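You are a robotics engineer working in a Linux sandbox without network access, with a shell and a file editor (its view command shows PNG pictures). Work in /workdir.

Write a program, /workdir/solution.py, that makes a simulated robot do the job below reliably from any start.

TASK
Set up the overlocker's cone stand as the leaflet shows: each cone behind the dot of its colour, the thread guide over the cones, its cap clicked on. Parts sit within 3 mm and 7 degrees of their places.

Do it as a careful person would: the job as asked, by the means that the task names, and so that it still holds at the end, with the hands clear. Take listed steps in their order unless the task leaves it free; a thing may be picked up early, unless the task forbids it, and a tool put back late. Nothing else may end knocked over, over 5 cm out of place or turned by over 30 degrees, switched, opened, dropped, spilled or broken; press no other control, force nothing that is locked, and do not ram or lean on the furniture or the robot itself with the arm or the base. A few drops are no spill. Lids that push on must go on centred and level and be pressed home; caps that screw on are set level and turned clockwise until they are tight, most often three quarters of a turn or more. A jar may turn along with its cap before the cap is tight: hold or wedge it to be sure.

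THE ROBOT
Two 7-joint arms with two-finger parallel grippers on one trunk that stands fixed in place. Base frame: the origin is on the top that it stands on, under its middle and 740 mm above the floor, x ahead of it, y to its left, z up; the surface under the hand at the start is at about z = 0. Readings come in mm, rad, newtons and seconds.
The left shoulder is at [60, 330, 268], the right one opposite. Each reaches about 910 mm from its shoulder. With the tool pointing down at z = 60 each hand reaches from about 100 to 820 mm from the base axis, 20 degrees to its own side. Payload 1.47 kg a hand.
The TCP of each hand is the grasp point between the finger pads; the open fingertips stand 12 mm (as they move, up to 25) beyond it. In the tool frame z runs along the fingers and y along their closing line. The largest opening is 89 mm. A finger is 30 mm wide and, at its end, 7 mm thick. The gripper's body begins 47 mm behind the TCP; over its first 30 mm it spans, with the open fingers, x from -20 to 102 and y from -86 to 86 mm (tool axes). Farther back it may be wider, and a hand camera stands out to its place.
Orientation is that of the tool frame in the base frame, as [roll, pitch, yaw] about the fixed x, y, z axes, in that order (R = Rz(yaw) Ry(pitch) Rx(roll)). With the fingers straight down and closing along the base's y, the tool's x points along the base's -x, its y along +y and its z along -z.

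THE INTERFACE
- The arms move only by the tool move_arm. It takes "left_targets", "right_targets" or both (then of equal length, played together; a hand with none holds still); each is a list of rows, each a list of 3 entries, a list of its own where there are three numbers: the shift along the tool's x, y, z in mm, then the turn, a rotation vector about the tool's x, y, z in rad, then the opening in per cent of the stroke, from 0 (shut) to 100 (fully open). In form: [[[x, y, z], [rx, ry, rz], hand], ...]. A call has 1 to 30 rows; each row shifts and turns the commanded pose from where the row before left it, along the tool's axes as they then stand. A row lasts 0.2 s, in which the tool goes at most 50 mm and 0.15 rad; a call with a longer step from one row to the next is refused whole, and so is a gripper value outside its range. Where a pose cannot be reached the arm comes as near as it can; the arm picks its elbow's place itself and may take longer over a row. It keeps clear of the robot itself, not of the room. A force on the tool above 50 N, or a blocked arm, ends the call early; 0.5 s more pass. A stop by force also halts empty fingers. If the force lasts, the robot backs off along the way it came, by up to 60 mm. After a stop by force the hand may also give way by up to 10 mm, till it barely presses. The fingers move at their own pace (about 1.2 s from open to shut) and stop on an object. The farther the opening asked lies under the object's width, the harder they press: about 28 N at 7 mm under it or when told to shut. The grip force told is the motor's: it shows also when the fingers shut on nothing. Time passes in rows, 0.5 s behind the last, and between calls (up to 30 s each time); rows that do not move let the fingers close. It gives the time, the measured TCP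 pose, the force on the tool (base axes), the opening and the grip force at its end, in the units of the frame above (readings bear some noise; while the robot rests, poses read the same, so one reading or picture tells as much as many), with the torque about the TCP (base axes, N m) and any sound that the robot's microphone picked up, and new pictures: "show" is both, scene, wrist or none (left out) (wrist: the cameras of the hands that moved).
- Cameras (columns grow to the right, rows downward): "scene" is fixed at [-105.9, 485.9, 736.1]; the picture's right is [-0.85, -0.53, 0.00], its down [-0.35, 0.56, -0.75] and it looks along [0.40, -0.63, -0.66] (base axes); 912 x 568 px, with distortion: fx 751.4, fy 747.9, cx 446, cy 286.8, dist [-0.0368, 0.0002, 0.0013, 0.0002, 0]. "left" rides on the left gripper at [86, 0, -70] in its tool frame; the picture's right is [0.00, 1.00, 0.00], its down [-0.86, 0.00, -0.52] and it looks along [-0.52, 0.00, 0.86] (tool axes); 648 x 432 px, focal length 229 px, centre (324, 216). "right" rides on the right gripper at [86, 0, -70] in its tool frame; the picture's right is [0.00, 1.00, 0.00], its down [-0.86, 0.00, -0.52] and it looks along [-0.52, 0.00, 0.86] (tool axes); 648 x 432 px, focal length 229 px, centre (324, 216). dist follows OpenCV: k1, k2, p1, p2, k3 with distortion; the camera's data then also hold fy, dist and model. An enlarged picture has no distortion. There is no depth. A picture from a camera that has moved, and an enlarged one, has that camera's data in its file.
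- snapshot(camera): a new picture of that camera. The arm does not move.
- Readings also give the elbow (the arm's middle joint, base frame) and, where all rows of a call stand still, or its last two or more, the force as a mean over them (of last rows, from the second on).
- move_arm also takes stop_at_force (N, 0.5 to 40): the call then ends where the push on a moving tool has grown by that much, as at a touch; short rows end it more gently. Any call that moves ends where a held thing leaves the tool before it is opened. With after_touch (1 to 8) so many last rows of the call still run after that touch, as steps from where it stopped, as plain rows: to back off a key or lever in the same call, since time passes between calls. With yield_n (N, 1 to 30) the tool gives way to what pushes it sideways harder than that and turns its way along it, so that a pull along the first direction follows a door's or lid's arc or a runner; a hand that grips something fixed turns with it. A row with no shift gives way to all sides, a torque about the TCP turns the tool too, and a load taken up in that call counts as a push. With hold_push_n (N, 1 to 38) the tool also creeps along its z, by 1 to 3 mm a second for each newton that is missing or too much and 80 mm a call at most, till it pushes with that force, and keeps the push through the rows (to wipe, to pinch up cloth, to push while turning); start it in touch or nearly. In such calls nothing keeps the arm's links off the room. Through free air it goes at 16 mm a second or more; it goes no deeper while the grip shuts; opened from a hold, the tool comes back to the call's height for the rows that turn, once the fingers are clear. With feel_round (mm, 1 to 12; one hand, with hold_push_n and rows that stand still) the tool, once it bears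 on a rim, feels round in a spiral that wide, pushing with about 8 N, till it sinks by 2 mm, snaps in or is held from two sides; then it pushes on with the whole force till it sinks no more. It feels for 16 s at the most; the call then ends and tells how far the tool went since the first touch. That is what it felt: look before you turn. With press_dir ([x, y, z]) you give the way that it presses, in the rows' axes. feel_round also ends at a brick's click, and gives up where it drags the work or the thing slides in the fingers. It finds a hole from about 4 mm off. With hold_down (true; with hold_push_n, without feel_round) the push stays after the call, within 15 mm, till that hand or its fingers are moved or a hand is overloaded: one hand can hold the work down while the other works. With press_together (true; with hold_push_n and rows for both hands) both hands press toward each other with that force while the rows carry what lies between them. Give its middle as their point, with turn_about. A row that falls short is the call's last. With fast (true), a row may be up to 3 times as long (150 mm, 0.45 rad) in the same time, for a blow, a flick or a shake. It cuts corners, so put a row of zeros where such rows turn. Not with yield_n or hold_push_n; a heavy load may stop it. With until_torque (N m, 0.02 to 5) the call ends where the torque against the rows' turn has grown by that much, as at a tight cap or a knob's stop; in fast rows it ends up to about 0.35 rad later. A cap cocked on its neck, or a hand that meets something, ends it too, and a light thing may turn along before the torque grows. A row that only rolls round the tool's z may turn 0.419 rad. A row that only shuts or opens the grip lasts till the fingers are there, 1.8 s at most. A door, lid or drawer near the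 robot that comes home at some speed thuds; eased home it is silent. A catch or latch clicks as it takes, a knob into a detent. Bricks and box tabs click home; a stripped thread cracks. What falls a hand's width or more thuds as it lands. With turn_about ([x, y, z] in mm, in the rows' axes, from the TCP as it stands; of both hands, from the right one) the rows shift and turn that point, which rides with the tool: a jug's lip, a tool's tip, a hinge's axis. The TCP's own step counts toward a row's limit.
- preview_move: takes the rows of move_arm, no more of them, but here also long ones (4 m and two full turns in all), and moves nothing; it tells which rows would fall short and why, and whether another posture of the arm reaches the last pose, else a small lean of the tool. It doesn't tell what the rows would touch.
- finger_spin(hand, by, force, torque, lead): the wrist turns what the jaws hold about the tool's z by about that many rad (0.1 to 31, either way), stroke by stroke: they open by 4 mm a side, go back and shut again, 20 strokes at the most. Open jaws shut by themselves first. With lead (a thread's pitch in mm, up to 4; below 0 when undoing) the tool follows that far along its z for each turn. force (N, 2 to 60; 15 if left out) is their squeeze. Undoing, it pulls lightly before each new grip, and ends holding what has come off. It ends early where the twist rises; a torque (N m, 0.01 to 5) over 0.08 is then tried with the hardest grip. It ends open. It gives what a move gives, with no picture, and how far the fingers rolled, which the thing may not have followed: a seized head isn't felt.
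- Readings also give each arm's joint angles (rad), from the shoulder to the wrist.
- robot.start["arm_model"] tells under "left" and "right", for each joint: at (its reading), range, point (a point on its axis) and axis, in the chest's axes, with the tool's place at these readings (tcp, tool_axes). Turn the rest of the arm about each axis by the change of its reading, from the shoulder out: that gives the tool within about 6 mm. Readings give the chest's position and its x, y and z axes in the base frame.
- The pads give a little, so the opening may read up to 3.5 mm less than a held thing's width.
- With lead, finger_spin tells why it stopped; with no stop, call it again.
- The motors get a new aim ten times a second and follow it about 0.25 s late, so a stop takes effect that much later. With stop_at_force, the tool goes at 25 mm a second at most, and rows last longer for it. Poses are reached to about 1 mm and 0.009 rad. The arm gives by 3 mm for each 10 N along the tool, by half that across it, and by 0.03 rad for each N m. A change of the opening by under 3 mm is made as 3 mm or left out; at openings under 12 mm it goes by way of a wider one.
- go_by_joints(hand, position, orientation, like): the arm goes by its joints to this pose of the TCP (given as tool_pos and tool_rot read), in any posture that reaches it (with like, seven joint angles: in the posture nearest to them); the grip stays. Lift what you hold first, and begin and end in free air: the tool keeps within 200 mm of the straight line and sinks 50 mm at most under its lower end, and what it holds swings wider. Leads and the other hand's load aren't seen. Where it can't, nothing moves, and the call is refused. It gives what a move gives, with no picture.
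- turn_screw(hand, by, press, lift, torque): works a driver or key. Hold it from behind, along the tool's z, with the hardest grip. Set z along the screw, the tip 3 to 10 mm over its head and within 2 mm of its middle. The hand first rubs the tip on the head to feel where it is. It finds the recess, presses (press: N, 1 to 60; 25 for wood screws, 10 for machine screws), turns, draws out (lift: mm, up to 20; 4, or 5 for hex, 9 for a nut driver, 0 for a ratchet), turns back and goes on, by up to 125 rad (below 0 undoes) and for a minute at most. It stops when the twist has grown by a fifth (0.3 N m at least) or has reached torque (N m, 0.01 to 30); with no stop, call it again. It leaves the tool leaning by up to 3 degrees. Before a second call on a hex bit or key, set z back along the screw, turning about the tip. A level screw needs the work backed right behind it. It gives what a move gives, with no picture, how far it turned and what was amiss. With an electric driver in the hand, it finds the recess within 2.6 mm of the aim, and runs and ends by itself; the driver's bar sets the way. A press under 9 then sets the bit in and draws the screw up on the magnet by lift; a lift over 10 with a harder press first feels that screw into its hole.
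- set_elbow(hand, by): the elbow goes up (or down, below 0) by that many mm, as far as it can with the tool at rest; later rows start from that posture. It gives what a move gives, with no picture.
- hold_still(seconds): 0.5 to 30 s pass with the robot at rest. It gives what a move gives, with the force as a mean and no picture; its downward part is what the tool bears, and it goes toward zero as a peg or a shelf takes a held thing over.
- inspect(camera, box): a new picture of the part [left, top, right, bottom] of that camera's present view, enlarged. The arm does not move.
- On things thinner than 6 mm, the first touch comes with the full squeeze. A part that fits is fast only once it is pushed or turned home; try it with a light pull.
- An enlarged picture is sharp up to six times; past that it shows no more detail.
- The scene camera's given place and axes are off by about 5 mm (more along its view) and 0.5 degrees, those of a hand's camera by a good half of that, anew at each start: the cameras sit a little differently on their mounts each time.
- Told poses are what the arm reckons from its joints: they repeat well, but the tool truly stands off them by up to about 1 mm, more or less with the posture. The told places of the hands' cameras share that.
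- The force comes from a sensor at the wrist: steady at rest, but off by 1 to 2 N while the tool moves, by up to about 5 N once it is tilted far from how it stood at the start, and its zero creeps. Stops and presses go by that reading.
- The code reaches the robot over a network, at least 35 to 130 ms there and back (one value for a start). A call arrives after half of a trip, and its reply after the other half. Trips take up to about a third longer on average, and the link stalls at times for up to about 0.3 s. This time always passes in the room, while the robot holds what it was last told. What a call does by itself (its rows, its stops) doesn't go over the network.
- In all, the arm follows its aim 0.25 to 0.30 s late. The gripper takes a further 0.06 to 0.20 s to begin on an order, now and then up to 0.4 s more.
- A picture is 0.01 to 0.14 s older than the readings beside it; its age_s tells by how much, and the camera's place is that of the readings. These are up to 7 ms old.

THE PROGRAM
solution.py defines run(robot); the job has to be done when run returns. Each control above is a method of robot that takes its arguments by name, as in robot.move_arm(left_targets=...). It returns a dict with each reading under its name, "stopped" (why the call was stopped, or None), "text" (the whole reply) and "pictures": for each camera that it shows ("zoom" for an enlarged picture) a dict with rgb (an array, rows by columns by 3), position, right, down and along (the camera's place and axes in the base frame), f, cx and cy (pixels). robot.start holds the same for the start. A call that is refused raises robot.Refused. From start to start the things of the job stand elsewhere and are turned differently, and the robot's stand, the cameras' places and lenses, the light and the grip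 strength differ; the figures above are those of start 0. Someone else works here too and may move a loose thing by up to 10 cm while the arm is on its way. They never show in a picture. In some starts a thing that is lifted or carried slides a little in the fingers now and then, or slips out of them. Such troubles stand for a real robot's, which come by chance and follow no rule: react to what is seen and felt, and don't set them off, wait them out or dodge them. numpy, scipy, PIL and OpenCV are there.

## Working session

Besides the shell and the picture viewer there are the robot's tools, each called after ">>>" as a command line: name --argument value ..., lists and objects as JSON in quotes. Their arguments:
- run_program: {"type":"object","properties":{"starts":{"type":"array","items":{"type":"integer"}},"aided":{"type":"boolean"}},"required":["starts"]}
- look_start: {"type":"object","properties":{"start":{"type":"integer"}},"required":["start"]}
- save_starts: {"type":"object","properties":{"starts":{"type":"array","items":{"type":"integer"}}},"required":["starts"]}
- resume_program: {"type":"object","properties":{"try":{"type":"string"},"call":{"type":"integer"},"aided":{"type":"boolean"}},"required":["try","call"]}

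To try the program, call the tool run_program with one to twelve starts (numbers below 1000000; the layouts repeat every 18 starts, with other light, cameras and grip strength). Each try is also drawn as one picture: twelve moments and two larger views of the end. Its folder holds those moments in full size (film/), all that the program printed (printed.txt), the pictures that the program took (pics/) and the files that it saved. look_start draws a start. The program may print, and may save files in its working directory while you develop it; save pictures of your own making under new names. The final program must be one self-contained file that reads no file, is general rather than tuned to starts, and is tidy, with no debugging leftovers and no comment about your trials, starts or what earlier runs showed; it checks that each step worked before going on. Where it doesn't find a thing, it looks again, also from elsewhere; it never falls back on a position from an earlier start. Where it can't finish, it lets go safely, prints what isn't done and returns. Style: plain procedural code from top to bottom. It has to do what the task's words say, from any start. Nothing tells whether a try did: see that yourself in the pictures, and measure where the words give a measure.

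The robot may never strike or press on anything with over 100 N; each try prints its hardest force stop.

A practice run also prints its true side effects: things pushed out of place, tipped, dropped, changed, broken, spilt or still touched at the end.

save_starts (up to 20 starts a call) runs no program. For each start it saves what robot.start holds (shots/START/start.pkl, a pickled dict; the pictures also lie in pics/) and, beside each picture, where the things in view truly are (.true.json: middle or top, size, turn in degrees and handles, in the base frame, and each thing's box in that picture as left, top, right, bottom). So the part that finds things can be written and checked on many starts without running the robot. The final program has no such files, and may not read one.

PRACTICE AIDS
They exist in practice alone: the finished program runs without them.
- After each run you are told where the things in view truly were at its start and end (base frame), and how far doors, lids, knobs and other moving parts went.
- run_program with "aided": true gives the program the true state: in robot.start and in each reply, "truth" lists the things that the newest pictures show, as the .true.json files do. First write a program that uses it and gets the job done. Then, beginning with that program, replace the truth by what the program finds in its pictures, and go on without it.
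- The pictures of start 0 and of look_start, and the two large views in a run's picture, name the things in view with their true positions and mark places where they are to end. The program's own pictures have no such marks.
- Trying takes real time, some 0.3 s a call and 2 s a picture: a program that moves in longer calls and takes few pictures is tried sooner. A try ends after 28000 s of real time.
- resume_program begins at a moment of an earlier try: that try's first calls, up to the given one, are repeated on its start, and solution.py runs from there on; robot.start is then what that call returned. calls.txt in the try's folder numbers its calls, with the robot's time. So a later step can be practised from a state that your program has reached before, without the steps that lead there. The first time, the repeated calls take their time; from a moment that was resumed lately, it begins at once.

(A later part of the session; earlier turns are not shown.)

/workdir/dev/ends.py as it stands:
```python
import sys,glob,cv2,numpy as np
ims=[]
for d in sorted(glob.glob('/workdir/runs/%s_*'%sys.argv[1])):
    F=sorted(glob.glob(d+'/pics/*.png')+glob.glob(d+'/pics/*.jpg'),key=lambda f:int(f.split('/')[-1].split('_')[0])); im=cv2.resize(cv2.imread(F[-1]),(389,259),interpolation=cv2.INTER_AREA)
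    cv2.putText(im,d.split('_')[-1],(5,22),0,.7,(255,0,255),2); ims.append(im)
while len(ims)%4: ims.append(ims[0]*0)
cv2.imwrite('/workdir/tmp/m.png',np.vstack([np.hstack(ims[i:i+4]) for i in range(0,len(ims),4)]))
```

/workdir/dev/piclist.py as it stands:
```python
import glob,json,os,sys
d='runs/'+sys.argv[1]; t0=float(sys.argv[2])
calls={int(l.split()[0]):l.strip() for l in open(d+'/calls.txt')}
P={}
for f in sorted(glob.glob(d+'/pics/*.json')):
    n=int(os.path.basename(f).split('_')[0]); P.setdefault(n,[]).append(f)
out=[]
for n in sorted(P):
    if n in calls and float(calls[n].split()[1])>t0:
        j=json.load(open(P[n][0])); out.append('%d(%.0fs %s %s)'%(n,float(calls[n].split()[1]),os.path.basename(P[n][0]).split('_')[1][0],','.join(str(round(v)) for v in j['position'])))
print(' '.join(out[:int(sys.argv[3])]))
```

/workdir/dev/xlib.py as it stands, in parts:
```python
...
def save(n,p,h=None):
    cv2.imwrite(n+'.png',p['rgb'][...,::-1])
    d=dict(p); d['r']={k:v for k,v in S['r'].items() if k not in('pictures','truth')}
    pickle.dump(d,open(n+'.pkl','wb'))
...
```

>>> run_program --starts '[219,220,221,222,223,224,225,226]'

```text
start 219: the program ran to its end; ended at 1176 s after 801 calls; force stops 0; side effects: none; picture: runs/047_start219/film.png
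truly, at the start (base frame, mm): spool pin middle [232.0, 173.0, 59.0], turned -90.0 degrees; felt cushion middle [253.0, -477.0, 14.0], turned -4.0 degrees; cone holder middle [326.0, -431.0, 28.0], turned -76.0 degrees; yellow overlock cone middle [422.0, 45.0, 65.0], turned -90.0 degrees; spool pin middle [232.0, 121.0, 59.0], turned -90.0 degrees; cone holder middle [332.0, -591.0, 28.0], turned -90.0 degrees; green overlock cone middle [322.0, 145.0, 65.0], turned -90.0 degrees; spool pin middle [232.0, 69.0, 59.0], turned -90.0 degrees; felt cushion middle [109.0, -623.0, 5.0], turned 19.0 degrees; cone holder middle [404.0, -428.0, 28.0], turned 45.0 degrees; blue overlock cone middle [422.0, 145.0, 65.0], turned -90.0 degrees; spool pin middle [232.0, 17.0, 59.0], turned -90.0 degrees; felt cushion middle [332.0, -503.0, 14.0], turned -90.0 degrees; cone holder middle [400.0, -528.0, 28.0], turned -68.0 degrees; red overlock cone middle [322.0, 45.0, 65.0], turned -90.0 degrees; thick mast middle [407.0, -35.0, 92.0], turned -90.0 degrees
truly, at the end (base frame, mm): spool pin middle [257.0, -86.0, 63.0], turned -90.0 degrees; felt cushion middle [258.0, -314.0, 36.0], turned 63.0 degrees; cone holder middle [258.0, -238.0, 60.0], turned -46.0 degrees; yellow overlock cone middle [257.0, -86.0, 97.0], turned -80.0 degrees; spool pin middle [257.0, -162.0, 63.0], turned -100.0 degrees; felt cushion middle [257.0, -238.0, 36.0], turned 122.0 degrees; cone holder middle [257.0, -162.0, 60.0], turned 40.0 degrees; green overlock cone middle [256.0, -162.0, 97.0], turned -149.0 degrees; spool pin middle [257.0, -238.0, 63.0], turned 119.0 degrees; felt cushion middle [257.0, -86.0, 36.0], turned -138.0 degrees; cone holder middle [258.0, -314.0, 60.0], turned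 34.0 degrees; blue overlock cone middle [258.0, -239.0, 97.0], turned -130.0 degrees; spool pin middle [257.0, -314.0, 63.0], turned -120.0 degrees; felt cushion middle [257.0, -161.0, 36.0], turned -76.0 degrees; cone holder middle [258.0, -86.0, 60.0], turned -8.0 degrees; red overlock cone middle [258.0, -313.0, 97.0], turned 141.0 degrees
cone 1: it slipped out of the fingers
cone 1: the fingers did not close on it as they should
cone 3: it slipped out of the fingers
cap 1: the fingers met something on the way down
cap 1: the fingers met something on the way down
The cone stand is set up.

start 220: the program ran to its end; ended at 984 s after 699 calls; force stops 0; side effects: none; picture: runs/047_start220/film.png
truly, at the start (base frame, mm): spool pin middle [232.0, 173.0, 59.0], turned -90.0 degrees; felt cushion middle [235.0, -445.0, 14.0], turned 106.0 degrees; cone holder middle [329.0, -436.0, 28.0], turned 113.0 degrees; yellow overlock cone middle [422.0, 45.0, 65.0], turned -90.0 degrees; spool pin middle [232.0, 121.0, 59.0], turned -90.0 degrees; felt cushion middle [109.0, -513.0, 5.0], turned -170.0 degrees; cone holder middle [371.0, -597.0, 28.0], turned -26.0 degrees; green overlock cone middle [322.0, 145.0, 65.0], turned -90.0 degrees; spool pin middle [232.0, 69.0, 59.0], turned -90.0 degrees; felt cushion middle [251.0, -528.0, 14.0], turned -153.0 degrees; cone holder middle [406.0, -438.0, 28.0], turned -163.0 degrees; blue overlock cone middle [422.0, 145.0, 65.0], turned -90.0 degrees; spool pin middle [232.0, 17.0, 59.0], turned -90.0 degrees; felt cushion middle [346.0, -510.0, 14.0], turned 15.0 degrees; cone holder middle [484.0, -617.0, 25.0], turned -88.0 degrees; red overlock cone middle [322.0, 45.0, 65.0], turned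 -90.0 degrees
truly, at the end (base frame, mm): spool pin middle [257.0, -86.0, 63.0], turned -90.0 degrees; felt cushion middle [258.0, -314.0, 36.0], turned -124.0 degrees; cone holder middle [257.0, -238.0, 60.0], turned 113.0 degrees; yellow overlock cone middle [257.0, -87.0, 97.0], turned -81.0 degrees; spool pin middle [257.0, -162.0, 63.0], turned -91.0 degrees; felt cushion middle [257.0, -238.0, 36.0], turned 168.0 degrees; cone holder middle [257.0, -86.0, 60.0], turned 64.0 degrees; green overlock cone middle [257.0, -163.0, 97.0], turned -132.0 degrees; spool pin middle [257.0, -238.0, 63.0], turned 120.0 degrees; felt cushion middle [257.0, -86.0, 36.0], turned -4.0 degrees; cone holder middle [258.0, -162.0, 60.0], turned 157.0 degrees; blue overlock cone middle [258.0, -240.0, 97.0], turned -130.0 degrees; spool pin middle [257.0, -314.0, 63.0], turned -120.0 degrees; felt cushion middle [257.0, -161.0, 36.0], turned 69.0 degrees; red overlock cone middle [257.0, -315.0, 97.0], turned 150.0 degrees; thick mast middle [306.0, -200.0, 100.0], turned -180.0 degrees
felt 2: the fingers met something on the way down
felt 2: the right arm fell short
holder 1: the fingers did not close on it as they should
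The cone stand is set up.

start 221: the program ran to its end; ended at 952 s after 677 calls; force stops 0; side effects: none; picture: runs/047_start221/film.png
truly, at the start (base frame, mm): spool pin middle [232.0, 173.0, 59.0], turned -90.0 degrees; felt cushion middle [115.0, -435.0, 5.0], turned 23.0 degrees; cone holder middle [312.0, -435.0, 28.0], turned 71.0 degrees; yellow overlock cone middle [408.0, 34.0, 65.0], turned -123.0 degrees; spool pin middle [232.0, 121.0, 59.0], turned -90.0 degrees; felt cushion middle [239.0, -612.0, 14.0], turned 158.0 degrees; cone holder middle [332.0, -591.0, 28.0], turned -90.0 degrees; green overlock cone middle [322.0, 145.0, 65.0], turned -90.0 degrees; spool pin middle [232.0, 69.0, 59.0], turned -90.0 degrees; felt cushion middle [37.0, -571.0, 5.0], turned 167.0 degrees; cone holder middle [424.0, -391.0, 28.0], turned 176.0 degrees; blue overlock cone middle [437.0, 136.0, 65.0], turned 14.0 degrees; spool pin middle [232.0, 17.0, 59.0], turned -90.0 degrees; felt cushion middle [350.0, -523.0, 14.0], turned -77.0 degrees; cone holder middle [415.0, -639.0, 26.0], turned 83.0 degrees; red overlock cone middle [322.0, 45.0, 65.0], turned -90.0 degrees
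truly, at the end (base frame, mm): spool pin middle [257.0, -86.0, 63.0], turned -90.0 degrees; felt cushion middle [257.0, -314.0, 36.0], turned -179.0 degrees; cone holder middle [258.0, -162.0, 60.0], turned 111.0 degrees; yellow overlock cone middle [257.0, -86.0, 97.0], turned -124.0 degrees; spool pin middle [257.0, -162.0, 63.0], turned -100.0 degrees; felt cushion middle [258.0, -87.0, 36.0], turned -93.0 degrees; cone holder middle [258.0, -87.0, 60.0], turned 30.0 degrees; green overlock cone middle [257.0, -161.0, 97.0], turned -120.0 degrees; spool pin middle [257.0, -238.0, 63.0], turned 120.0 degrees; felt cushion middle [257.0, -238.0, 36.0], turned 178.0 degrees; cone holder middle [258.0, -238.0, 60.0], turned 116.0 degrees; blue overlock cone middle [257.0, -238.0, 97.0], turned 54.0 degrees; spool pin middle [257.0, -314.0, 63.0], turned -120.0 degrees; felt cushion middle [257.0, -162.0, 36.0], turned -27.0 degrees; red overlock cone middle [257.0, -314.0, 97.0], turned 170.0 degrees; thick mast middle [306.0, -200.0, 100.0], turned 180.0 degrees
The cone stand is set up.

start 222: the program ran to its end; ended at 885 s after 629 calls; force stops 0; side effects: none; picture: runs/047_start222/film.png
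truly, at the start (base frame, mm): spool pin middle [232.0, 373.0, 59.0], turned -90.0 degrees; felt cushion middle [111.0, -203.0, 5.0], turned -23.0 degrees; cone holder middle [377.0, -218.0, 28.0], turned 78.0 degrees; yellow overlock cone middle [422.0, 245.0, 65.0], turned -90.0 degrees; spool pin middle [232.0, 321.0, 59.0], turned -90.0 degrees; felt cushion middle [240.0, -303.0, 14.0], turned -90.0 degrees; cone holder middle [350.0, -329.0, 28.0], turned -143.0 degrees; green overlock cone middle [322.0, 345.0, 65.0], turned -90.0 degrees; spool pin middle [232.0, 269.0, 59.0], turned -90.0 degrees; felt cushion middle [272.0, -425.0, 14.0], turned -118.0 degrees; cone holder middle [441.0, -209.0, 28.0], turned -94.0 degrees; blue overlock cone middle [436.0, 333.0, 65.0], turned 116.0 degrees; spool pin middle [232.0, 217.0, 59.0], turned -90.0 degrees; felt cushion middle [479.0, -372.0, 12.0], turned 89.0 degrees; cone holder middle [424.0, -303.0, 28.0], turned -90.0 degrees; red overlock cone middle [322.0, 245.0, 65.0], turned -90.0 degrees
truly, at the end (base frame, mm): felt cushion middle [257.0, -114.0, 36.0], turned 166.0 degrees; yellow overlock cone middle [257.0, 114.0, 97.0], turned -100.0 degrees; felt cushion middle [257.0, -38.0, 36.0], turned 170.0 degrees; green overlock cone middle [258.0, 39.0, 97.0], turned -150.0 degrees; felt cushion middle [257.0, 38.0, 36.0], turned -59.0 degrees; blue overlock cone middle [258.0, -37.0, 97.0], turned 95.0 degrees; felt cushion middle [256.0, 114.0, 36.0], turned -154.0 degrees; red overlock cone middle [258.0, -113.0, 97.0], turned -60.0 degrees; thick mast middle [306.0, 0.0, 100.0], turned 180.0 degrees; thin mast middle [303.0, 0.0, 212.0], turned -90.0 degrees; thread guide middle [279.0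, 1.0, 250.0], turned -90.0 degrees; mast cap middle [301.0, 1.0, 268.0], turned -3.0 degrees
The cone stand is set up.

start 223: the program ran to its end; ended at 953 s after 672 calls; force stops 0; side effects: none; picture: runs/047_start223/film.png
truly, at the start (base frame, mm): spool pin middle [232.0, 173.0, 59.0], turned -90.0 degrees; cone holder middle [332.0, -415.0, 28.0], turned -90.0 degrees; yellow overlock cone middle [422.0, 45.0, 65.0], turned -90.0 degrees; spool pin middle [232.0, 121.0, 59.0], turned -90.0 degrees; cone holder middle [321.0, -572.0, 28.0], turned -46.0 degrees; green overlock cone middle [322.0, 145.0, 65.0], turned -90.0 degrees; spool pin middle [232.0, 69.0, 59.0], turned -90.0 degrees; cone holder middle [424.0, -415.0, 28.0], turned -90.0 degrees; blue overlock cone middle [420.0, 125.0, 65.0], turned -94.0 degrees; spool pin middle [232.0, 17.0, 59.0], turned -90.0 degrees; felt cushion middle [325.0, -489.0, 14.0], turned -156.0 degrees; cone holder middle [466.0, -546.0, 28.0], turned 105.0 degrees; red overlock cone middle [322.0, 45.0, 65.0], turned -90.0 degrees; thick mast middle [407.0, -35.0, 92.0], turned -90.0 degrees; thin mast middle [357.0, -355.0, 66.0], turned -90.0 degrees; thread guide middle [414.0, -200.0, 28.0], turned -90.0 degrees
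truly, at the end (base frame, mm): spool pin middle [257.0, -86.0, 63.0], turned -90.0 degrees; felt cushion middle [257.0, -314.0, 36.0], turned -128.0 degrees; cone holder middle [257.0, -314.0, 60.0], turned -90.0 degrees; yellow overlock cone middle [257.0, -86.0, 97.0], turned -80.0 degrees; spool pin middle [257.0, -162.0, 63.0], turned -89.0 degrees; felt cushion middle [258.0, -238.0, 36.0], turned -89.0 degrees; cone holder middle [258.0, -86.0, 60.0], turned 13.0 degrees; green overlock cone middle [258.0, -162.0, 97.0], turned -120.0 degrees; spool pin middle [257.0, -238.0, 63.0], turned 120.0 degrees; felt cushion middle [258.0, -161.0, 36.0], turned -57.0 degrees; cone holder middle [258.0, -238.0, 60.0], turned -140.0 degrees; blue overlock cone middle [258.0, -239.0, 97.0], turned -124.0 degrees; spool pin middle [257.0, -314.0, 63.0], turned -120.0 degrees; felt cushion middle [258.0, -86.0, 36.0], turned 43.0 degrees; red overlock cone middle [257.0, -314.0, 97.0], turned 150.0 degrees; thick mast middle [306.0, -200.0, 100.0], turned -180.0 degrees
The cone stand is set up.

start 224: the program ran to its end; ended at 841 s after 612 calls; force stops 0; side effects: none; picture: runs/047_start224/film.png
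truly, at the start (base frame, mm): spool pin middle [232.0, 173.0, 59.0], turned -90.0 degrees; felt cushion middle [212.0, -398.0, 14.0], turned 101.0 degrees; cone holder middle [332.0, -415.0, 28.0], turned -90.0 degrees; yellow overlock cone middle [426.0, 68.0, 65.0], turned 77.0 degrees; spool pin middle [232.0, 121.0, 59.0], turned -90.0 degrees; felt cushion middle [210.0, -503.0, 14.0], turned -120.0 degrees; cone holder middle [348.0, -584.0, 28.0], turned 98.0 degrees; green overlock cone middle [322.0, 145.0, 65.0], turned -90.0 degrees; spool pin middle [232.0, 69.0, 59.0], turned -90.0 degrees; felt cushion middle [15.0, -567.0, 5.0], turned -146.0 degrees; cone holder middle [417.0, -378.0, 28.0], turned -60.0 degrees; blue overlock cone middle [422.0, 145.0, 65.0], turned -90.0 degrees; spool pin middle [232.0, 17.0, 59.0], turned -90.0 degrees; felt cushion middle [327.0, -489.0, 14.0], turned 48.0 degrees; cone holder middle [487.0, -519.0, 24.0], turned -23.0 degrees; red overlock cone middle [322.0, 45.0, 65.0], turned -90.0 degrees
truly, at the end (base frame, mm): spool pin middle [257.0, -86.0, 63.0], turned 180.0 degrees; felt cushion middle [257.0, -314.0, 36.0], turned 131.0 degrees; cone holder middle [258.0, -238.0, 60.0], turned -90.0 degrees; yellow overlock cone middle [257.0, -86.0, 97.0], turned 87.0 degrees; spool pin middle [257.0, -162.0, 63.0], turned -101.0 degrees; felt cushion middle [257.0, -238.0, 36.0], turned 19.0 degrees; cone holder middle [257.0, -85.0, 60.0], turned -141.0 degrees; green overlock cone middle [257.0, -163.0, 97.0], turned -130.0 degrees; spool pin middle [257.0, -238.0, 63.0], turned 111.0 degrees; felt cushion middle [257.0, -162.0, 36.0], turned -147.0 degrees; cone holder middle [258.0, -314.0, 60.0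], turned -100.0 degrees; blue overlock cone middle [257.0, -239.0, 97.0], turned -130.0 degrees; spool pin middle [257.0, -314.0, 63.0], turned -120.0 degrees; felt cushion middle [258.0, -85.0, 36.0], turned -111.0 degrees; red overlock cone middle [256.0, -313.0, 97.0], turned 150.0 degrees; thick mast middle [306.0, -200.0, 100.0], turned -180.0 degrees
The cone stand is set up.

start 225: the program ran to its end; ended at 1031 s after 705 calls; force stops 0; side effects: none; picture: runs/047_start225/film.png
truly, at the start (base frame, mm): spool pin middle [232.0, 173.0, 59.0], turned -90.0 degrees; felt cushion middle [196.0, -405.0, 14.0], turned 7.0 degrees; cone holder middle [332.0, -415.0, 28.0], turned -90.0 degrees; yellow overlock cone middle [422.0, 45.0, 65.0], turned -90.0 degrees; spool pin middle [232.0, 121.0, 59.0], turned -90.0 degrees; cone holder middle [406.0, -510.0, 28.0], turned -102.0 degrees; green overlock cone middle [322.0, 145.0, 65.0], turned -90.0 degrees; spool pin middle [232.0, 69.0, 59.0], turned -90.0 degrees; cone holder middle [403.0, -375.0, 28.0], turned -5.0 degrees; blue overlock cone middle [422.0, 145.0, 65.0], turned -90.0 degrees; spool pin middle [232.0, 17.0, 59.0], turned -90.0 degrees; felt cushion middle [319.0, -634.0, 13.0], turned 118.0 degrees; cone holder middle [467.0, -592.0, 28.0], turned 10.0 degrees; red overlock cone middle [322.0, 45.0, 65.0], turned -90.0 degrees; thick mast middle [407.0, -35.0, 92.0], turned -90.0 degrees; thin mast middle [357.0, -355.0, 66.0], turned -90.0 degrees
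truly, at the end (base frame, mm): spool pin middle [257.0, -86.0, 63.0], turned 180.0 degrees; felt cushion middle [258.0, -238.0, 36.0], turned 66.0 degrees; yellow overlock cone middle [258.0, -85.0, 97.0], turned -80.0 degrees; felt cushion middle [257.0, -314.0, 36.0], turned -118.0 degrees; green overlock cone middle [256.0, -163.0, 97.0], turned -119.0 degrees; felt cushion middle [257.0, -86.0, 36.0], turned -107.0 degrees; blue overlock cone middle [258.0, -239.0, 97.0], turned -140.0 degrees; felt cushion middle [258.0, -162.0, 36.0], turned -170.0 degrees; red overlock cone middle [257.0, -312.0, 97.0], turned 150.0 degrees; thick mast middle [306.0, -200.0, 100.0], turned -180.0 degrees; thin mast middle [302.0, -199.0, 212.0], turned -90.0 degrees; thread guide middle [277.0, -199.0, 250.0], turned -90.0 degrees; mast cap middle [300.0, -199.0, 268.0], turned 29.0 degrees
felt 2: it slipped out of the fingers
The cone stand is set up.

start 226: the program ran to its end; ended at 980 s after 701 calls; force stops 0; side effects: none; picture: runs/047_start226/film.png
truly, at the start (base frame, mm): spool pin middle [232.0, 173.0, 59.0], turned -90.0 degrees; felt cushion middle [205.0, -431.0, 14.0], turned 176.0 degrees; cone holder middle [332.0, -415.0, 28.0], turned -90.0 degrees; yellow overlock cone middle [422.0, 45.0, 65.0], turned -90.0 degrees; spool pin middle [232.0, 121.0, 59.0], turned -90.0 degrees; cone holder middle [486.0, -595.0, 25.0], turned -20.0 degrees; green overlock cone middle [331.0, 144.0, 65.0], turned 0.0 degrees; spool pin middle [232.0, 69.0, 59.0], turned -90.0 degrees; cone holder middle [410.0, -436.0, 28.0], turned -64.0 degrees; blue overlock cone middle [407.0, 121.0, 65.0], turned 178.0 degrees; spool pin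 middle [232.0, 17.0, 59.0], turned -90.0 degrees; felt cushion middle [336.0, -640.0, 12.0], turned -145.0 degrees; cone holder middle [326.0, -490.0, 28.0], turned 168.0 degrees; red overlock cone middle [322.0, 45.0, 65.0], turned -90.0 degrees; thick mast middle [407.0, -35.0, 92.0], turned -90.0 degrees; thin mast middle [357.0, -355.0, 66.0], turned -90.0 degrees
truly, at the end (base frame, mm): spool pin middle [257.0, -86.0, 63.0], turned -82.0 degrees; felt cushion middle [257.0, -314.0, 36.0], turned -148.0 degrees; cone holder middle [258.0, -238.0, 60.0], turned -90.0 degrees; yellow overlock cone middle [257.0, -86.0, 97.0], turned -81.0 degrees; spool pin middle [257.0, -162.0, 63.0], turned -91.0 degrees; felt cushion middle [258.0, -86.0, 36.0], turned 51.0 degrees; green overlock cone middle [257.0, -163.0, 97.0], turned -40.0 degrees; spool pin middle [257.0, -314.0, 63.0], turned -177.0 degrees; felt cushion middle [257.0, -237.0, 36.0], turned -44.0 degrees; cone holder middle [258.0, -162.0, 60.0], turned 75.0 degrees; blue overlock cone middle [257.0, -239.0, 97.0], turned 148.0 degrees; spool pin middle [257.0, -238.0, 63.0], turned 158.0 degrees; felt cushion middle [257.0, -162.0, 36.0], turned -78.0 degrees; cone holder middle [257.0, -85.0, 60.0], turned -22.0 degrees; red overlock cone middle [257.0, -313.0, 97.0], turned 160.0 degrees; thick mast middle [306.0, -200.0, 100.0], turned -180.0 degrees
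felt 2: the fingers did not close on it as they should
cap 1: it slipped out of the fingers
The cone stand is set up.
```

```bash
cd /workdir; export OMP_NUM_THREADS=1 OPENBLAS_NUM_THREADS=1; cp solution.py tmp/final_047.py; python3 dev/ends.py 047; ls runs/047_start219; tail -5 runs/047_start219/calls.txt | cut -c1-300
```

```text
calls.txt
film
film.png
pics
printed.txt
solution.py
792 1169.5 s preview_move
793 1170.4 s move_arm
794 1171.2 s move_arm
795 1173.8 s go_by_joints
796 1176.4 s go_by_joints
```

View /workdir/tmp/m.png

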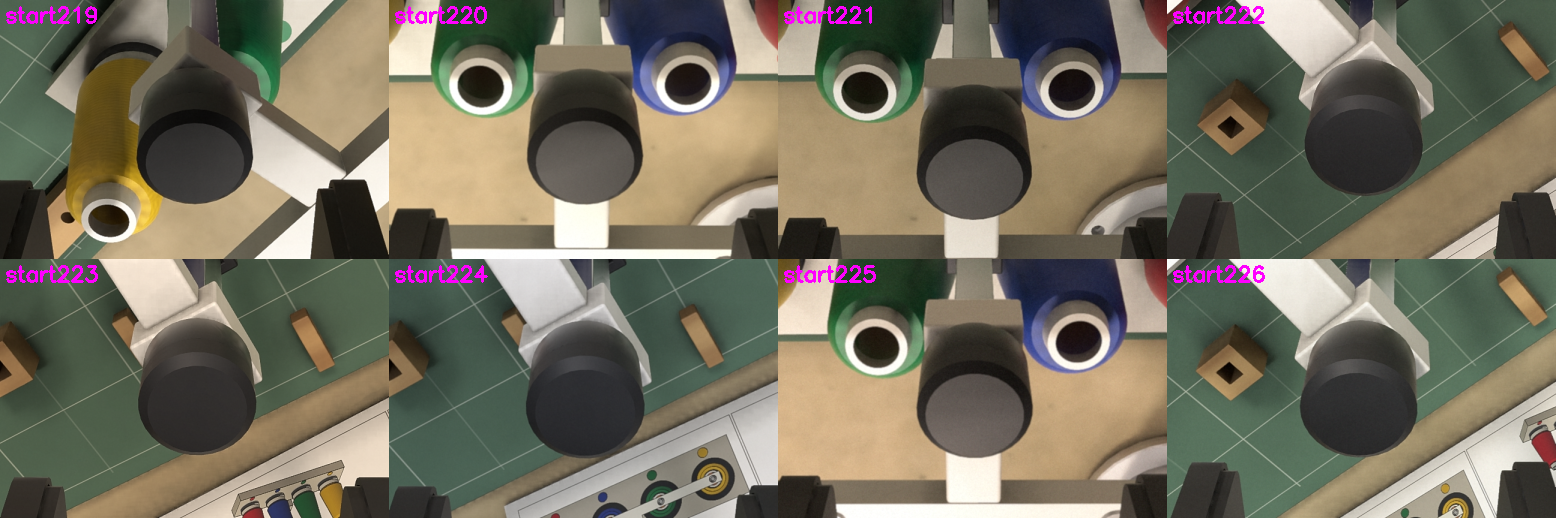

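View /workdir/runs/047_start219/film.png

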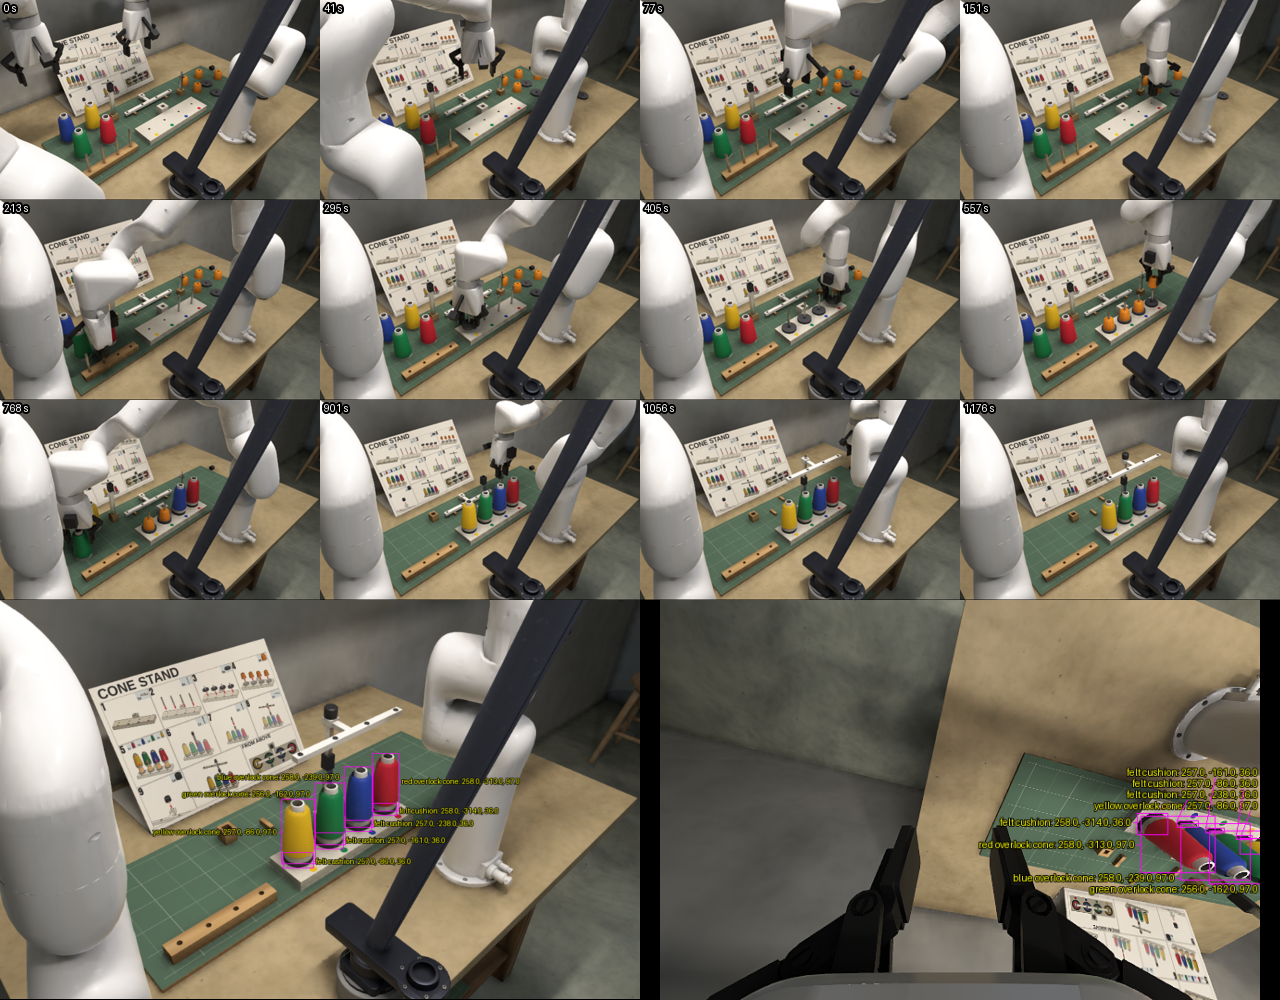

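```bash
cd /workdir; export OMP_NUM_THREADS=1; python3 - <<'E'
from PIL import Image, ImageDraw
import glob
fs=sorted(glob.glob('runs/047_start*/film.png'))
W=Image.new('RGB',(4*420,2*330))
for i,f in enumerate(fs):
    im=Image.open(f).convert('RGB').crop((100,640,520,970))
    ImageDraw.Draw(im).text((5,5),f.split('/')[1],fill=(255,0,255))
    W.paste(im,((i%4)*420,(i//4)*330))
W.save('tmp/m2.png')
E
sed -n 1674,2027p solution.py
```

```text
# ---------------------------------------------------------------- taking and placing a part

def is_holding(job, hand, kind):
    narrowest = max(2.5, HANDLING[kind].width - 9)
    return job.now[hand + '_gripper_force'] > 1.5 and narrowest < job.now[hand + '_grip_width'] < HANDLING[kind].widest


def let_go(job, hand, opening):
    job.held, job.tries = None, 0
    set_fingers(job, hand, opening)


def take(job, plan):
    """Looks at the part again and again on the way to it, and lifts it, unless the looks call for another plan."""
    hand, handling = plan.hand, HANDLING[plan.item.kind]
    job.trying, plan.item.pose = ((hand, plan.take.flipped), plan.take.tool), plan.pose
    travel(job, hand, raised(job, plan.take.tool), plan.take.flipped)
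    job.opening[hand] = handling.wide
    if not look_again(job, plan):
        return
    item = plan.item
    if not in_reach(job, hand, plan.take.tool):
        job.barred.append(job.trying)
        return
    standoff = fingertips(handling.width) - moved(inverse(plan.grip), CORNERS[item.kind])[:, 2].min()
    caution = {'step': 5, 'touch': 6} if lean(item.pose) > 0.3 else {}
    # From close by, a cap that lies can look like one that stands; from high above it does not.
    for height in (200, 50) if item.kind == 'cap' and plan.put else (50,):
        if line(job, hand, shift(z=standoff + height) @ plan.take.tool, **caution):
            raise Mishap('the hand met something on the way down')
        if not measure_loose(job, hand, item):
            raise Mishap('it is not where it was seen')
        fresh = stances(job, hand, item.kind, item.pose, plan.grip, item, plan.take.tool).get(plan.take.flipped)
        if not fresh or fresh.cost > plan.take.cost + 15:
            job.barred.append(job.trying)
            rise(job, hand)
            return
    plan.take, tool = fresh, fresh.tool
    line(job, hand, tool @ shift(z=-standoff - 12))
    if fresh.opening != handling.wide:
        set_fingers(job, hand, fresh.opening)
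    # The fingers feel for the ground beside a thing that lies on it.
    lying = 0.9 < lean(item.pose) < 2.3
    line(job, hand, shift(z=-2 * lying) @ tool, step=3 if lying else 5, touch=4 if lying else 6)
    if tool_pose(job, hand)[2, 3] > tool[2, 3] + 3:
        raise Mishap('the fingers met something on the way down')
    set_fingers(job, hand, handling.squeeze if plan.put else max(0, handling.squeeze - 3))
    job.now = job.robot.hold_still(seconds=1.2)
    if not is_holding(job, hand, item.kind):
        raise Mishap('the fingers did not close on it as they should')
    forget(job, item)
    if is_at_home(job, item):
        job.refuted.append(item)
    job.held = plan
    if line(job, hand, shift(z=28) @ job.aim[hand], step=5, touch=12):
        job.held = None
        raise Mishap('it does not come free')
    rise(job, hand, hang_of(plan.grip))


def drag_out(job, item):
    """Draws or pushes a part that leaves the fingers no room into the open. Returns False if there is no way to."""
    forget(job, item)
    take_stock(job)
    plan = plan_drag(job, item) if item.kind == 'felt' and lean(item.pose) < 1.2 else plan_shove(job, item)
    job.things.append(item)
    if plan is None:
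        return False
    hand, tool = plan.hand, plan.take.tool
    job.trying, job.opening[hand] = ((hand, plan.take.flipped), tool), 40
    travel(job, hand, raised(job, tool), plan.take.flipped)
    line(job, hand, shift(z=100) @ tool)
    seen = middle(item)
    if measure_loose(job, hand, item) and np.linalg.norm(middle(item) - seen) < 16:
        tool = shift(*middle(item) - seen) @ tool
        set_fingers(job, hand, 0)
        line(job, hand, shift(z=15) @ tool)
        line(job, hand, shift(z=-10) @ tool, step=2, touch=3)
        line(job, hand, shift(*plan.way) @ job.aim[hand], step=3, touch=12)
        item.pose = shift(*plan.way) @ item.pose
        line(job, hand, shift(z=90) @ job.aim[hand])
        set_fingers(job, hand, 40)
        measure_loose(job, hand, item)
    job.barred.append(job.trying)
    rise(job, hand)
    return True


def carry(job, plan, pose):
    """Brings the held part over a pose. Returns the stance there."""
    take_stock(job)
    put = stances(job, plan.hand, plan.item.kind, pose, plan.grip).get(plan.take.flipped)
    if put is None:
        raise Mishap('the hand has no room there')
    job.trying = (plan.hand, put.flipped), put.tool
    travel(job, plan.hand, raised(job, put.tool, hang_of(plan.grip)), put.flipped)
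    return put


def set_down(job, plan, pose):
    """Lowers the held part till it rests at this pose, and lets it go."""
    hand, kind = plan.hand, plan.item.kind
    put = carry(job, plan, pose)
    pose = pose @ turn(z=put.spin)
    line(job, hand, shift(z=50) @ pose @ plan.grip)
    measure_grip(job, plan)
    if is_at_home(job, thing(kind, pose)) and kind != 'guide':
        if not ease_in(job, hand, kind, pose, plan.grip):
            raise Mishap('it does not go into its stand')
    else:
        line(job, hand, shift(z=35) @ pose @ plan.grip)
        line(job, hand, shift(z=-3) @ pose @ plan.grip, step=3, touch=3)
    let_go(job, hand, put.opening)
    job.things.append(thing(kind, fallen(kind, pose), plan.item.colour, DOUBTFUL))
    take_stock(job)
    rise(job, hand)


def put_back(job, plan):
    """Sets the held part down where it came from, or else on a clear piece of the mat."""
    kind, pose = plan.item.kind, plan.item.pose
    rise(job, plan.hand, hang_of(plan.grip))
    take_stock(job)
    if job.tries > 3 or plan.take.flipped not in stances(job, plan.hand, kind, pose, plan.grip):
        rests = rests_in(kind, plan.grip) + [np.eye(4)]
        pose = next(clear_places(job, plan, rests, job.aim[plan.hand]), [pose])[0]
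    set_down(job, plan, pose)


def ease_in(job, hand, kind, seat, grip):
    """Lowers the held part into its seat by feel. Returns whether it went all the way."""
    handling = HANDLING[kind]
    mouth, bottom = handling.depth, handling.short

    def height():
        return (inverse(seat) @ tool_pose(job, hand) @ inverse(grip))[2, 3]

    def lower(to, step):
        way = seat[:3, 2] * (to - (inverse(seat) @ job.aim[hand] @ inverse(grip))[2, 3])
        return line(job, hand, shift(*way) @ job.aim[hand], step, touch=5)

    # A hole in the plate is found by sliding. What stands on the plate would give way, and is felt for in separate touches.
    is_firm = kind in ('pin', 'thick mast')
    for aside in [(0, 0, 0)] if is_firm else [(0, 0, 0), *disc(2.2, 0)[[20, 0, 13, 33, 27, 7]]]:
        line(job, hand, shift(*aside) @ seat @ shift(z=mouth + 7) @ grip)
        if lower(mouth - 12, 1.5) and height() > mouth - 8:
            press(job, hand, seat, 9, **{'feel_round': 4} if is_firm else {'yield_n': 2})
        if height() < max(mouth - 7, 0.64 * mouth) or 'snap' in job.heard:
            break
        line(job, hand, shift(z=14) @ job.aim[hand])
    else:
        return False
    for _ in range(4):
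        if height() < bottom + 10 or not lower(bottom + 6, 5):
            if not lower(bottom if bottom else -6, 2):
                return True
        if height() < bottom + 3:
            return True
        press(job, hand, seat, 10, seconds=0.8, yield_n=2)
    return height() < bottom + 3


def click_on(job, hand, seat):
    """Presses the held cap till it snaps. Returns whether it did."""
    for force in (16, 26):
        if 'snap' not in job.heard:
            press(job, hand, seat, force, seconds=1.6)
    return 'snap' in job.heard


def true_up(job, plan, slot, spin):
    """Centres a held cone, which has play on its holder, now that it shows right beside the plate."""
    for _ in range(2):
        measure_grip(job, plan)
        measure_seat(job, plan, slot)
        goal = job.seat @ spin @ plan.grip
        if apart(goal, tool_pose(job, plan.hand)) < 0.9:
            return
        line(job, plan.hand, shift(z=5) @ goal, step=3, touch=6)
        line(job, plan.hand, shift(z=-4) @ goal, step=1.5, touch=4)


def count_in(job, placed, slot):
    forget(job, placed)
    job.built.append(placed)
    job.fitted[placed.kind, slot] = placed
    if placed.kind == 'cone' or all((placed.kind, other) in job.fitted for other in range(len(SLOTS))):
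        for item in like_things(job):
            forget(job, item)
    take_stock(job)


def put_in(job, plan, slot):
    """Carries the held part to its seat, fits it, lets go, and looks whether it sits there."""
    hand, kind = plan.hand, plan.item.kind
    handling = HANDLING[kind]
    put = carry(job, plan, job.seat @ shift(z=handling.short))
    spin = turn(z=put.spin)
    # The guide's arm would hide the mast from the camera, so that look is from one side.
    aside = 35 if kind == 'guide' else 0
    job.heard = ''
    for attempt in range(2):
        for gap in handling.gaps:
            line(job, hand, job.seat @ spin @ shift(0, aside, handling.depth + gap) @ plan.grip)
            measure_grip(job, plan, attempt + job.tries > 0)
            measure_seat(job, plan, slot)
        if aside or plan.grip[2, 2] > -0.98:
            line(job, hand, job.seat @ spin @ shift(z=handling.depth + 25) @ plan.grip)
        is_in = ease_in(job, hand, kind, job.seat @ spin, plan.grip)
        if kind == 'cap':
            is_in = 'snap' in job.heard or is_in and click_on(job, hand, job.seat)
        if is_in:
            break
        line(job, hand, shift(z=handling.depth + 15) @ job.aim[hand])
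    else:
        raise Mishap('it does not go into its seat')
    if kind == 'cone':
        true_up(job, plan, slot, spin)
    let_go(job, hand, put.opening)
    placed = thing(kind, job.seat, plan.item.colour)
    top = job.seat[2, 3] + max(handling.height, handling.depth)
    line(job, hand, shift(z=top + 65 - job.aim[hand][2, 3]) @ job.aim[hand])
    if not sits(job, hand, placed, slot) and kind != 'cap':
        raise Mishap('it does not sit in its place')
    count_in(job, placed, slot)
    rise(job, hand)


def recover(job):
    """Gets the hands clear after a mishap.

    A part that is still held is kept for another try or two and then put back; one that got away
    is looked for.
    """
    plan = job.held
    kind = plan.item.kind if plan else job.wanted[0]
    job.aim = {hand: tool_pose(job, hand) for hand in SHOULDERS}
    if plan and not is_holding(job, plan.hand, kind):
        job.held = job.trying = None
    if job.trying:
        job.barred.append(job.trying)
        job.trying = None
    if job.held:
        job.tries += 1
        rise(job, plan.hand, hang_of(plan.grip))
        if job.tries >= 3:
            put_back(job, plan)
        return
    for hand in job.at_work:
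        let_go(job, hand, max(job.opening[hand], HANDLING[kind].narrow))
        rise(job, hand)
    look_around(job, min(job.at_work))


def is_threaded(job, item):
    """Whether a felt has fallen onto a pin; the pin would come up with it."""
    return item.kind == 'felt' and any(apart(pin.pose, item.pose) < 8 for pin in job.built if pin.kind == 'pin')


def advance(job, slot):
    """Takes the wanted part one stage nearer to its seat. Returns False if there is no way to."""
    items = like_things(job)
    for item in items:
        is_there = np.linalg.norm(item.pose[:3, 3] - job.seat[:3, 3]) < (12 if item.kind == 'guide' else 4)
        if is_there and lean(item.pose) < 0.15 and item.score > 0.48 and item.kind != 'cap':
            count_in(job, item, slot)
            return True
    if not job.held:
        take_stock(job)
        items = [item for item in items if not is_threaded(job, item)]
        in_the_way = [item for item in items if apart(shift(*middle(item)), job.seat) < 60]
        urgent = [item for item in items if (lean(item.pose) > 0.9 or item.pose[2, 3] > 25) and not is_doubtful(job, item)]
        plan = plan_part(job, in_the_way or urgent, job.seat) or plan_part(job, in_the_way or items, job.seat)
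        if plan is None and any(drag_out(job, item) for item in in_the_way or items if item.kind == 'felt'):
            return True
        stuck = [item for item in in_the_way or items if not is_doubtful(job, item)]
        plan = plan or plan_clearing(job, stuck)
        if plan is None:
            return any(drag_out(job, item) for item in stuck if lean(item.pose) > 0.9)
        take(job, plan)
    if job.held and job.held.put:
        put_in(job, job.held, slot)
    elif job.held:
        set_down(job, job.held, job.held.stop)
    return True


def fit_part(job, kind, slot):
    """Gets one part into its place, trying afresh after each mishap. Returns whether it is there."""
    job.wanted = kind, job.dots[slot] if kind == 'cone' else None
    job.seat, job.barred, job.trying = seat_of(job, kind, slot), [], None
    surveys, troubled = 0, False
    for _ in range(30):
        try:
            if troubled:
                recover(job)
            troubled = False
            if not advance(job, slot):
                surveys += 1
                if surveys > 4:
                    break
                for item in like_things(job):
                    forget(job, item)
                    job.refuted.append(item)
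                job.refuted = job.refuted * (surveys != 3)
                survey(job, surveys)
        except Exception as mishap:
            print(f'{kind} {slot + 1}: {mishap}')
            troubled = True
        if (kind, slot) in job.fitted:
            return True
    return False


def stand_clear(job):
    """Puts back what is still held and takes the hands out of the way."""
    for _ in range(3):
        try:
            job.aim = {hand: tool_pose(job, hand) for hand in SHOULDERS}
            if job.held:
                job.tries += 2
                put_back(job, job.held)
            for hand in job.at_work:
                set_fingers(job, hand, max(job.opening[hand], 30))
                rise(job, hand)
                park(job, hand)
            return
        except Exception as mishap:
            print(f'standing clear: {mishap}')


# Each row is filled from the end that is farther from where its parts lie, so that nothing is carried over it.
STEPS = ([(kind, slot) for kind, order in (('pin', 1), ('felt', -1), ('holder', -1), ('cone', 1)) for slot in range(4)[::order]]
         + [(kind, 0) for kind in ('thick mast', 'thin mast', 'guide', 'cap')])


def run(robot):
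    job = SimpleNamespace(robot=robot, now=robot.start, heard='', at_work=set(SHOULDERS), held=None, tries=0,
                          things=[], built=[], fitted={}, refuted=[], clutter=np.zeros((0, 3)), tallest=180.0,
                          wanted=None, seat=None, wall=np.inf, lenses={}, whites={}, opening={hand: STROKE for hand in SHOULDERS},
                          mounts={hand: np.eye(4) for hand in SHOULDERS})
    job.aim = {hand: tool_pose(job, hand) for hand in SHOULDERS}
    to_do = list(STEPS)
    try:
        get_bearings(job)
        while to_do and fit_part(job, *to_do[0]):
            to_do.pop(0)
    except Exception as mishap:
        print(mishap)
    stand_clear(job)
    if to_do:
        print('Not done:', ', '.join(f'{kind} {slot + 1}' for kind, slot in to_do))
    else:
        print('The cone stand is set up.')
```

View /workdir/tmp/m2.png

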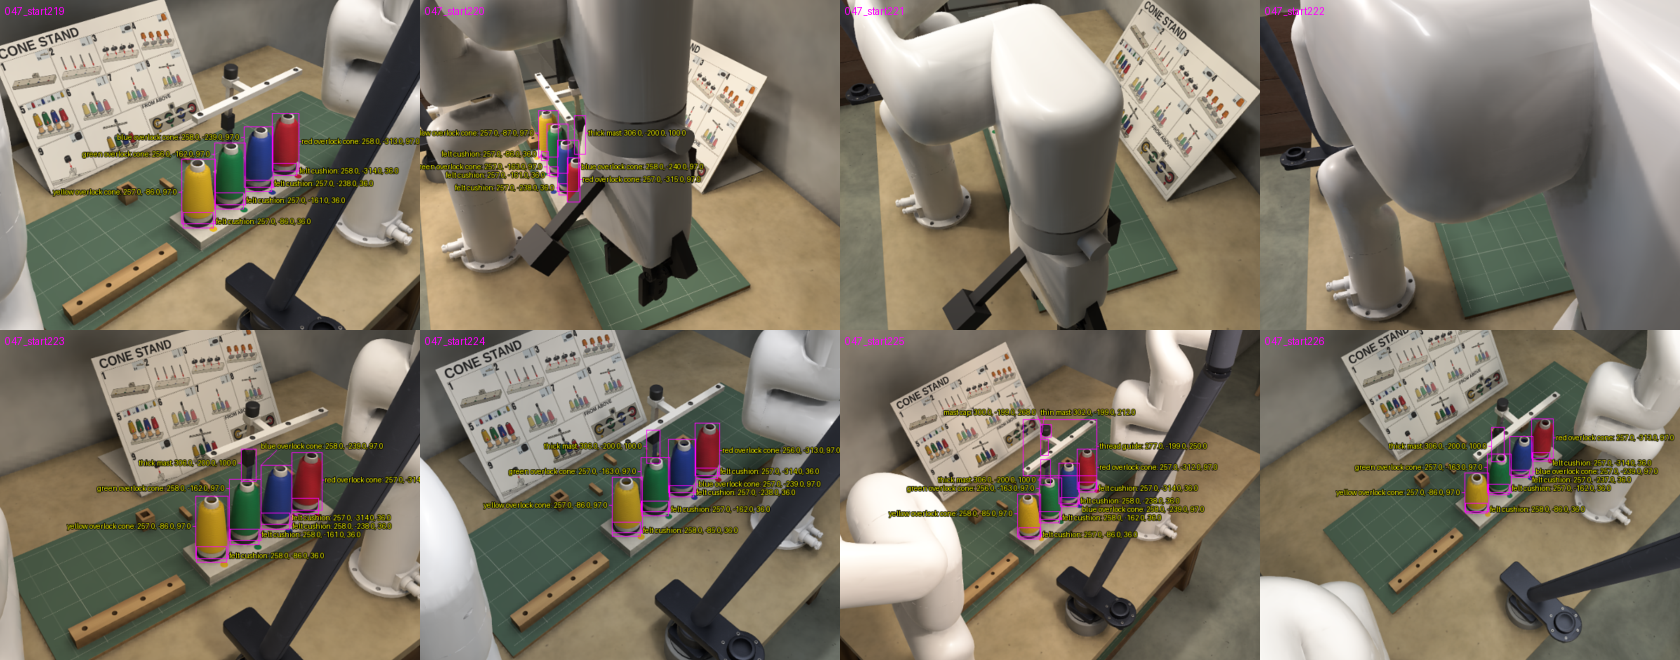

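```bash
cd /workdir; export OMP_NUM_THREADS=1; python3 dev/piclist.py 047_start219 1000 40
```

```text
693(1001s z 393,-200,378) 700(1004s z 394,-201,402) 704(1007s r 522,-200,417) 707(1012s z 522,-200,178) 717(1036s z 394,-166,400) 718(1036s z 394,-166,400) 727(1042s z 394,-199,403) 731(1045s r 504,-648,417) 735(1058s z 503,-648,168) 739(1065s r 412,-642,459) 743(1078s z 412,-642,205) 752(1102s r 360,-683,418) 753(1104s z 360,-683,418) 754(1105s z 360,-683,418) 756(1107s r 481,-670,418) 757(1110s z 481,-670,418) 758(1115s z 481,-670,418) 760(1119s r 468,-548,418) 761(1121s z 468,-548,418) 762(1124s z 468,-548,418) 764(1126s r 415,-632,459) 768(1130s z 416,-629,201) 776(1149s r 357,-689,418) 777(1151s z 357,-689,418) 778(1152s z 357,-689,418) 780(1154s r 478,-677,418) 781(1157s z 478,-677,418) 782(1158s z 478,-677,418) 784(1158s r 466,-556,418) 785(1159s z 466,-556,418) 786(1163s z 466,-556,418) 788(1166s r 413,-556,418) 793(1170s z 413,-557,168)
```

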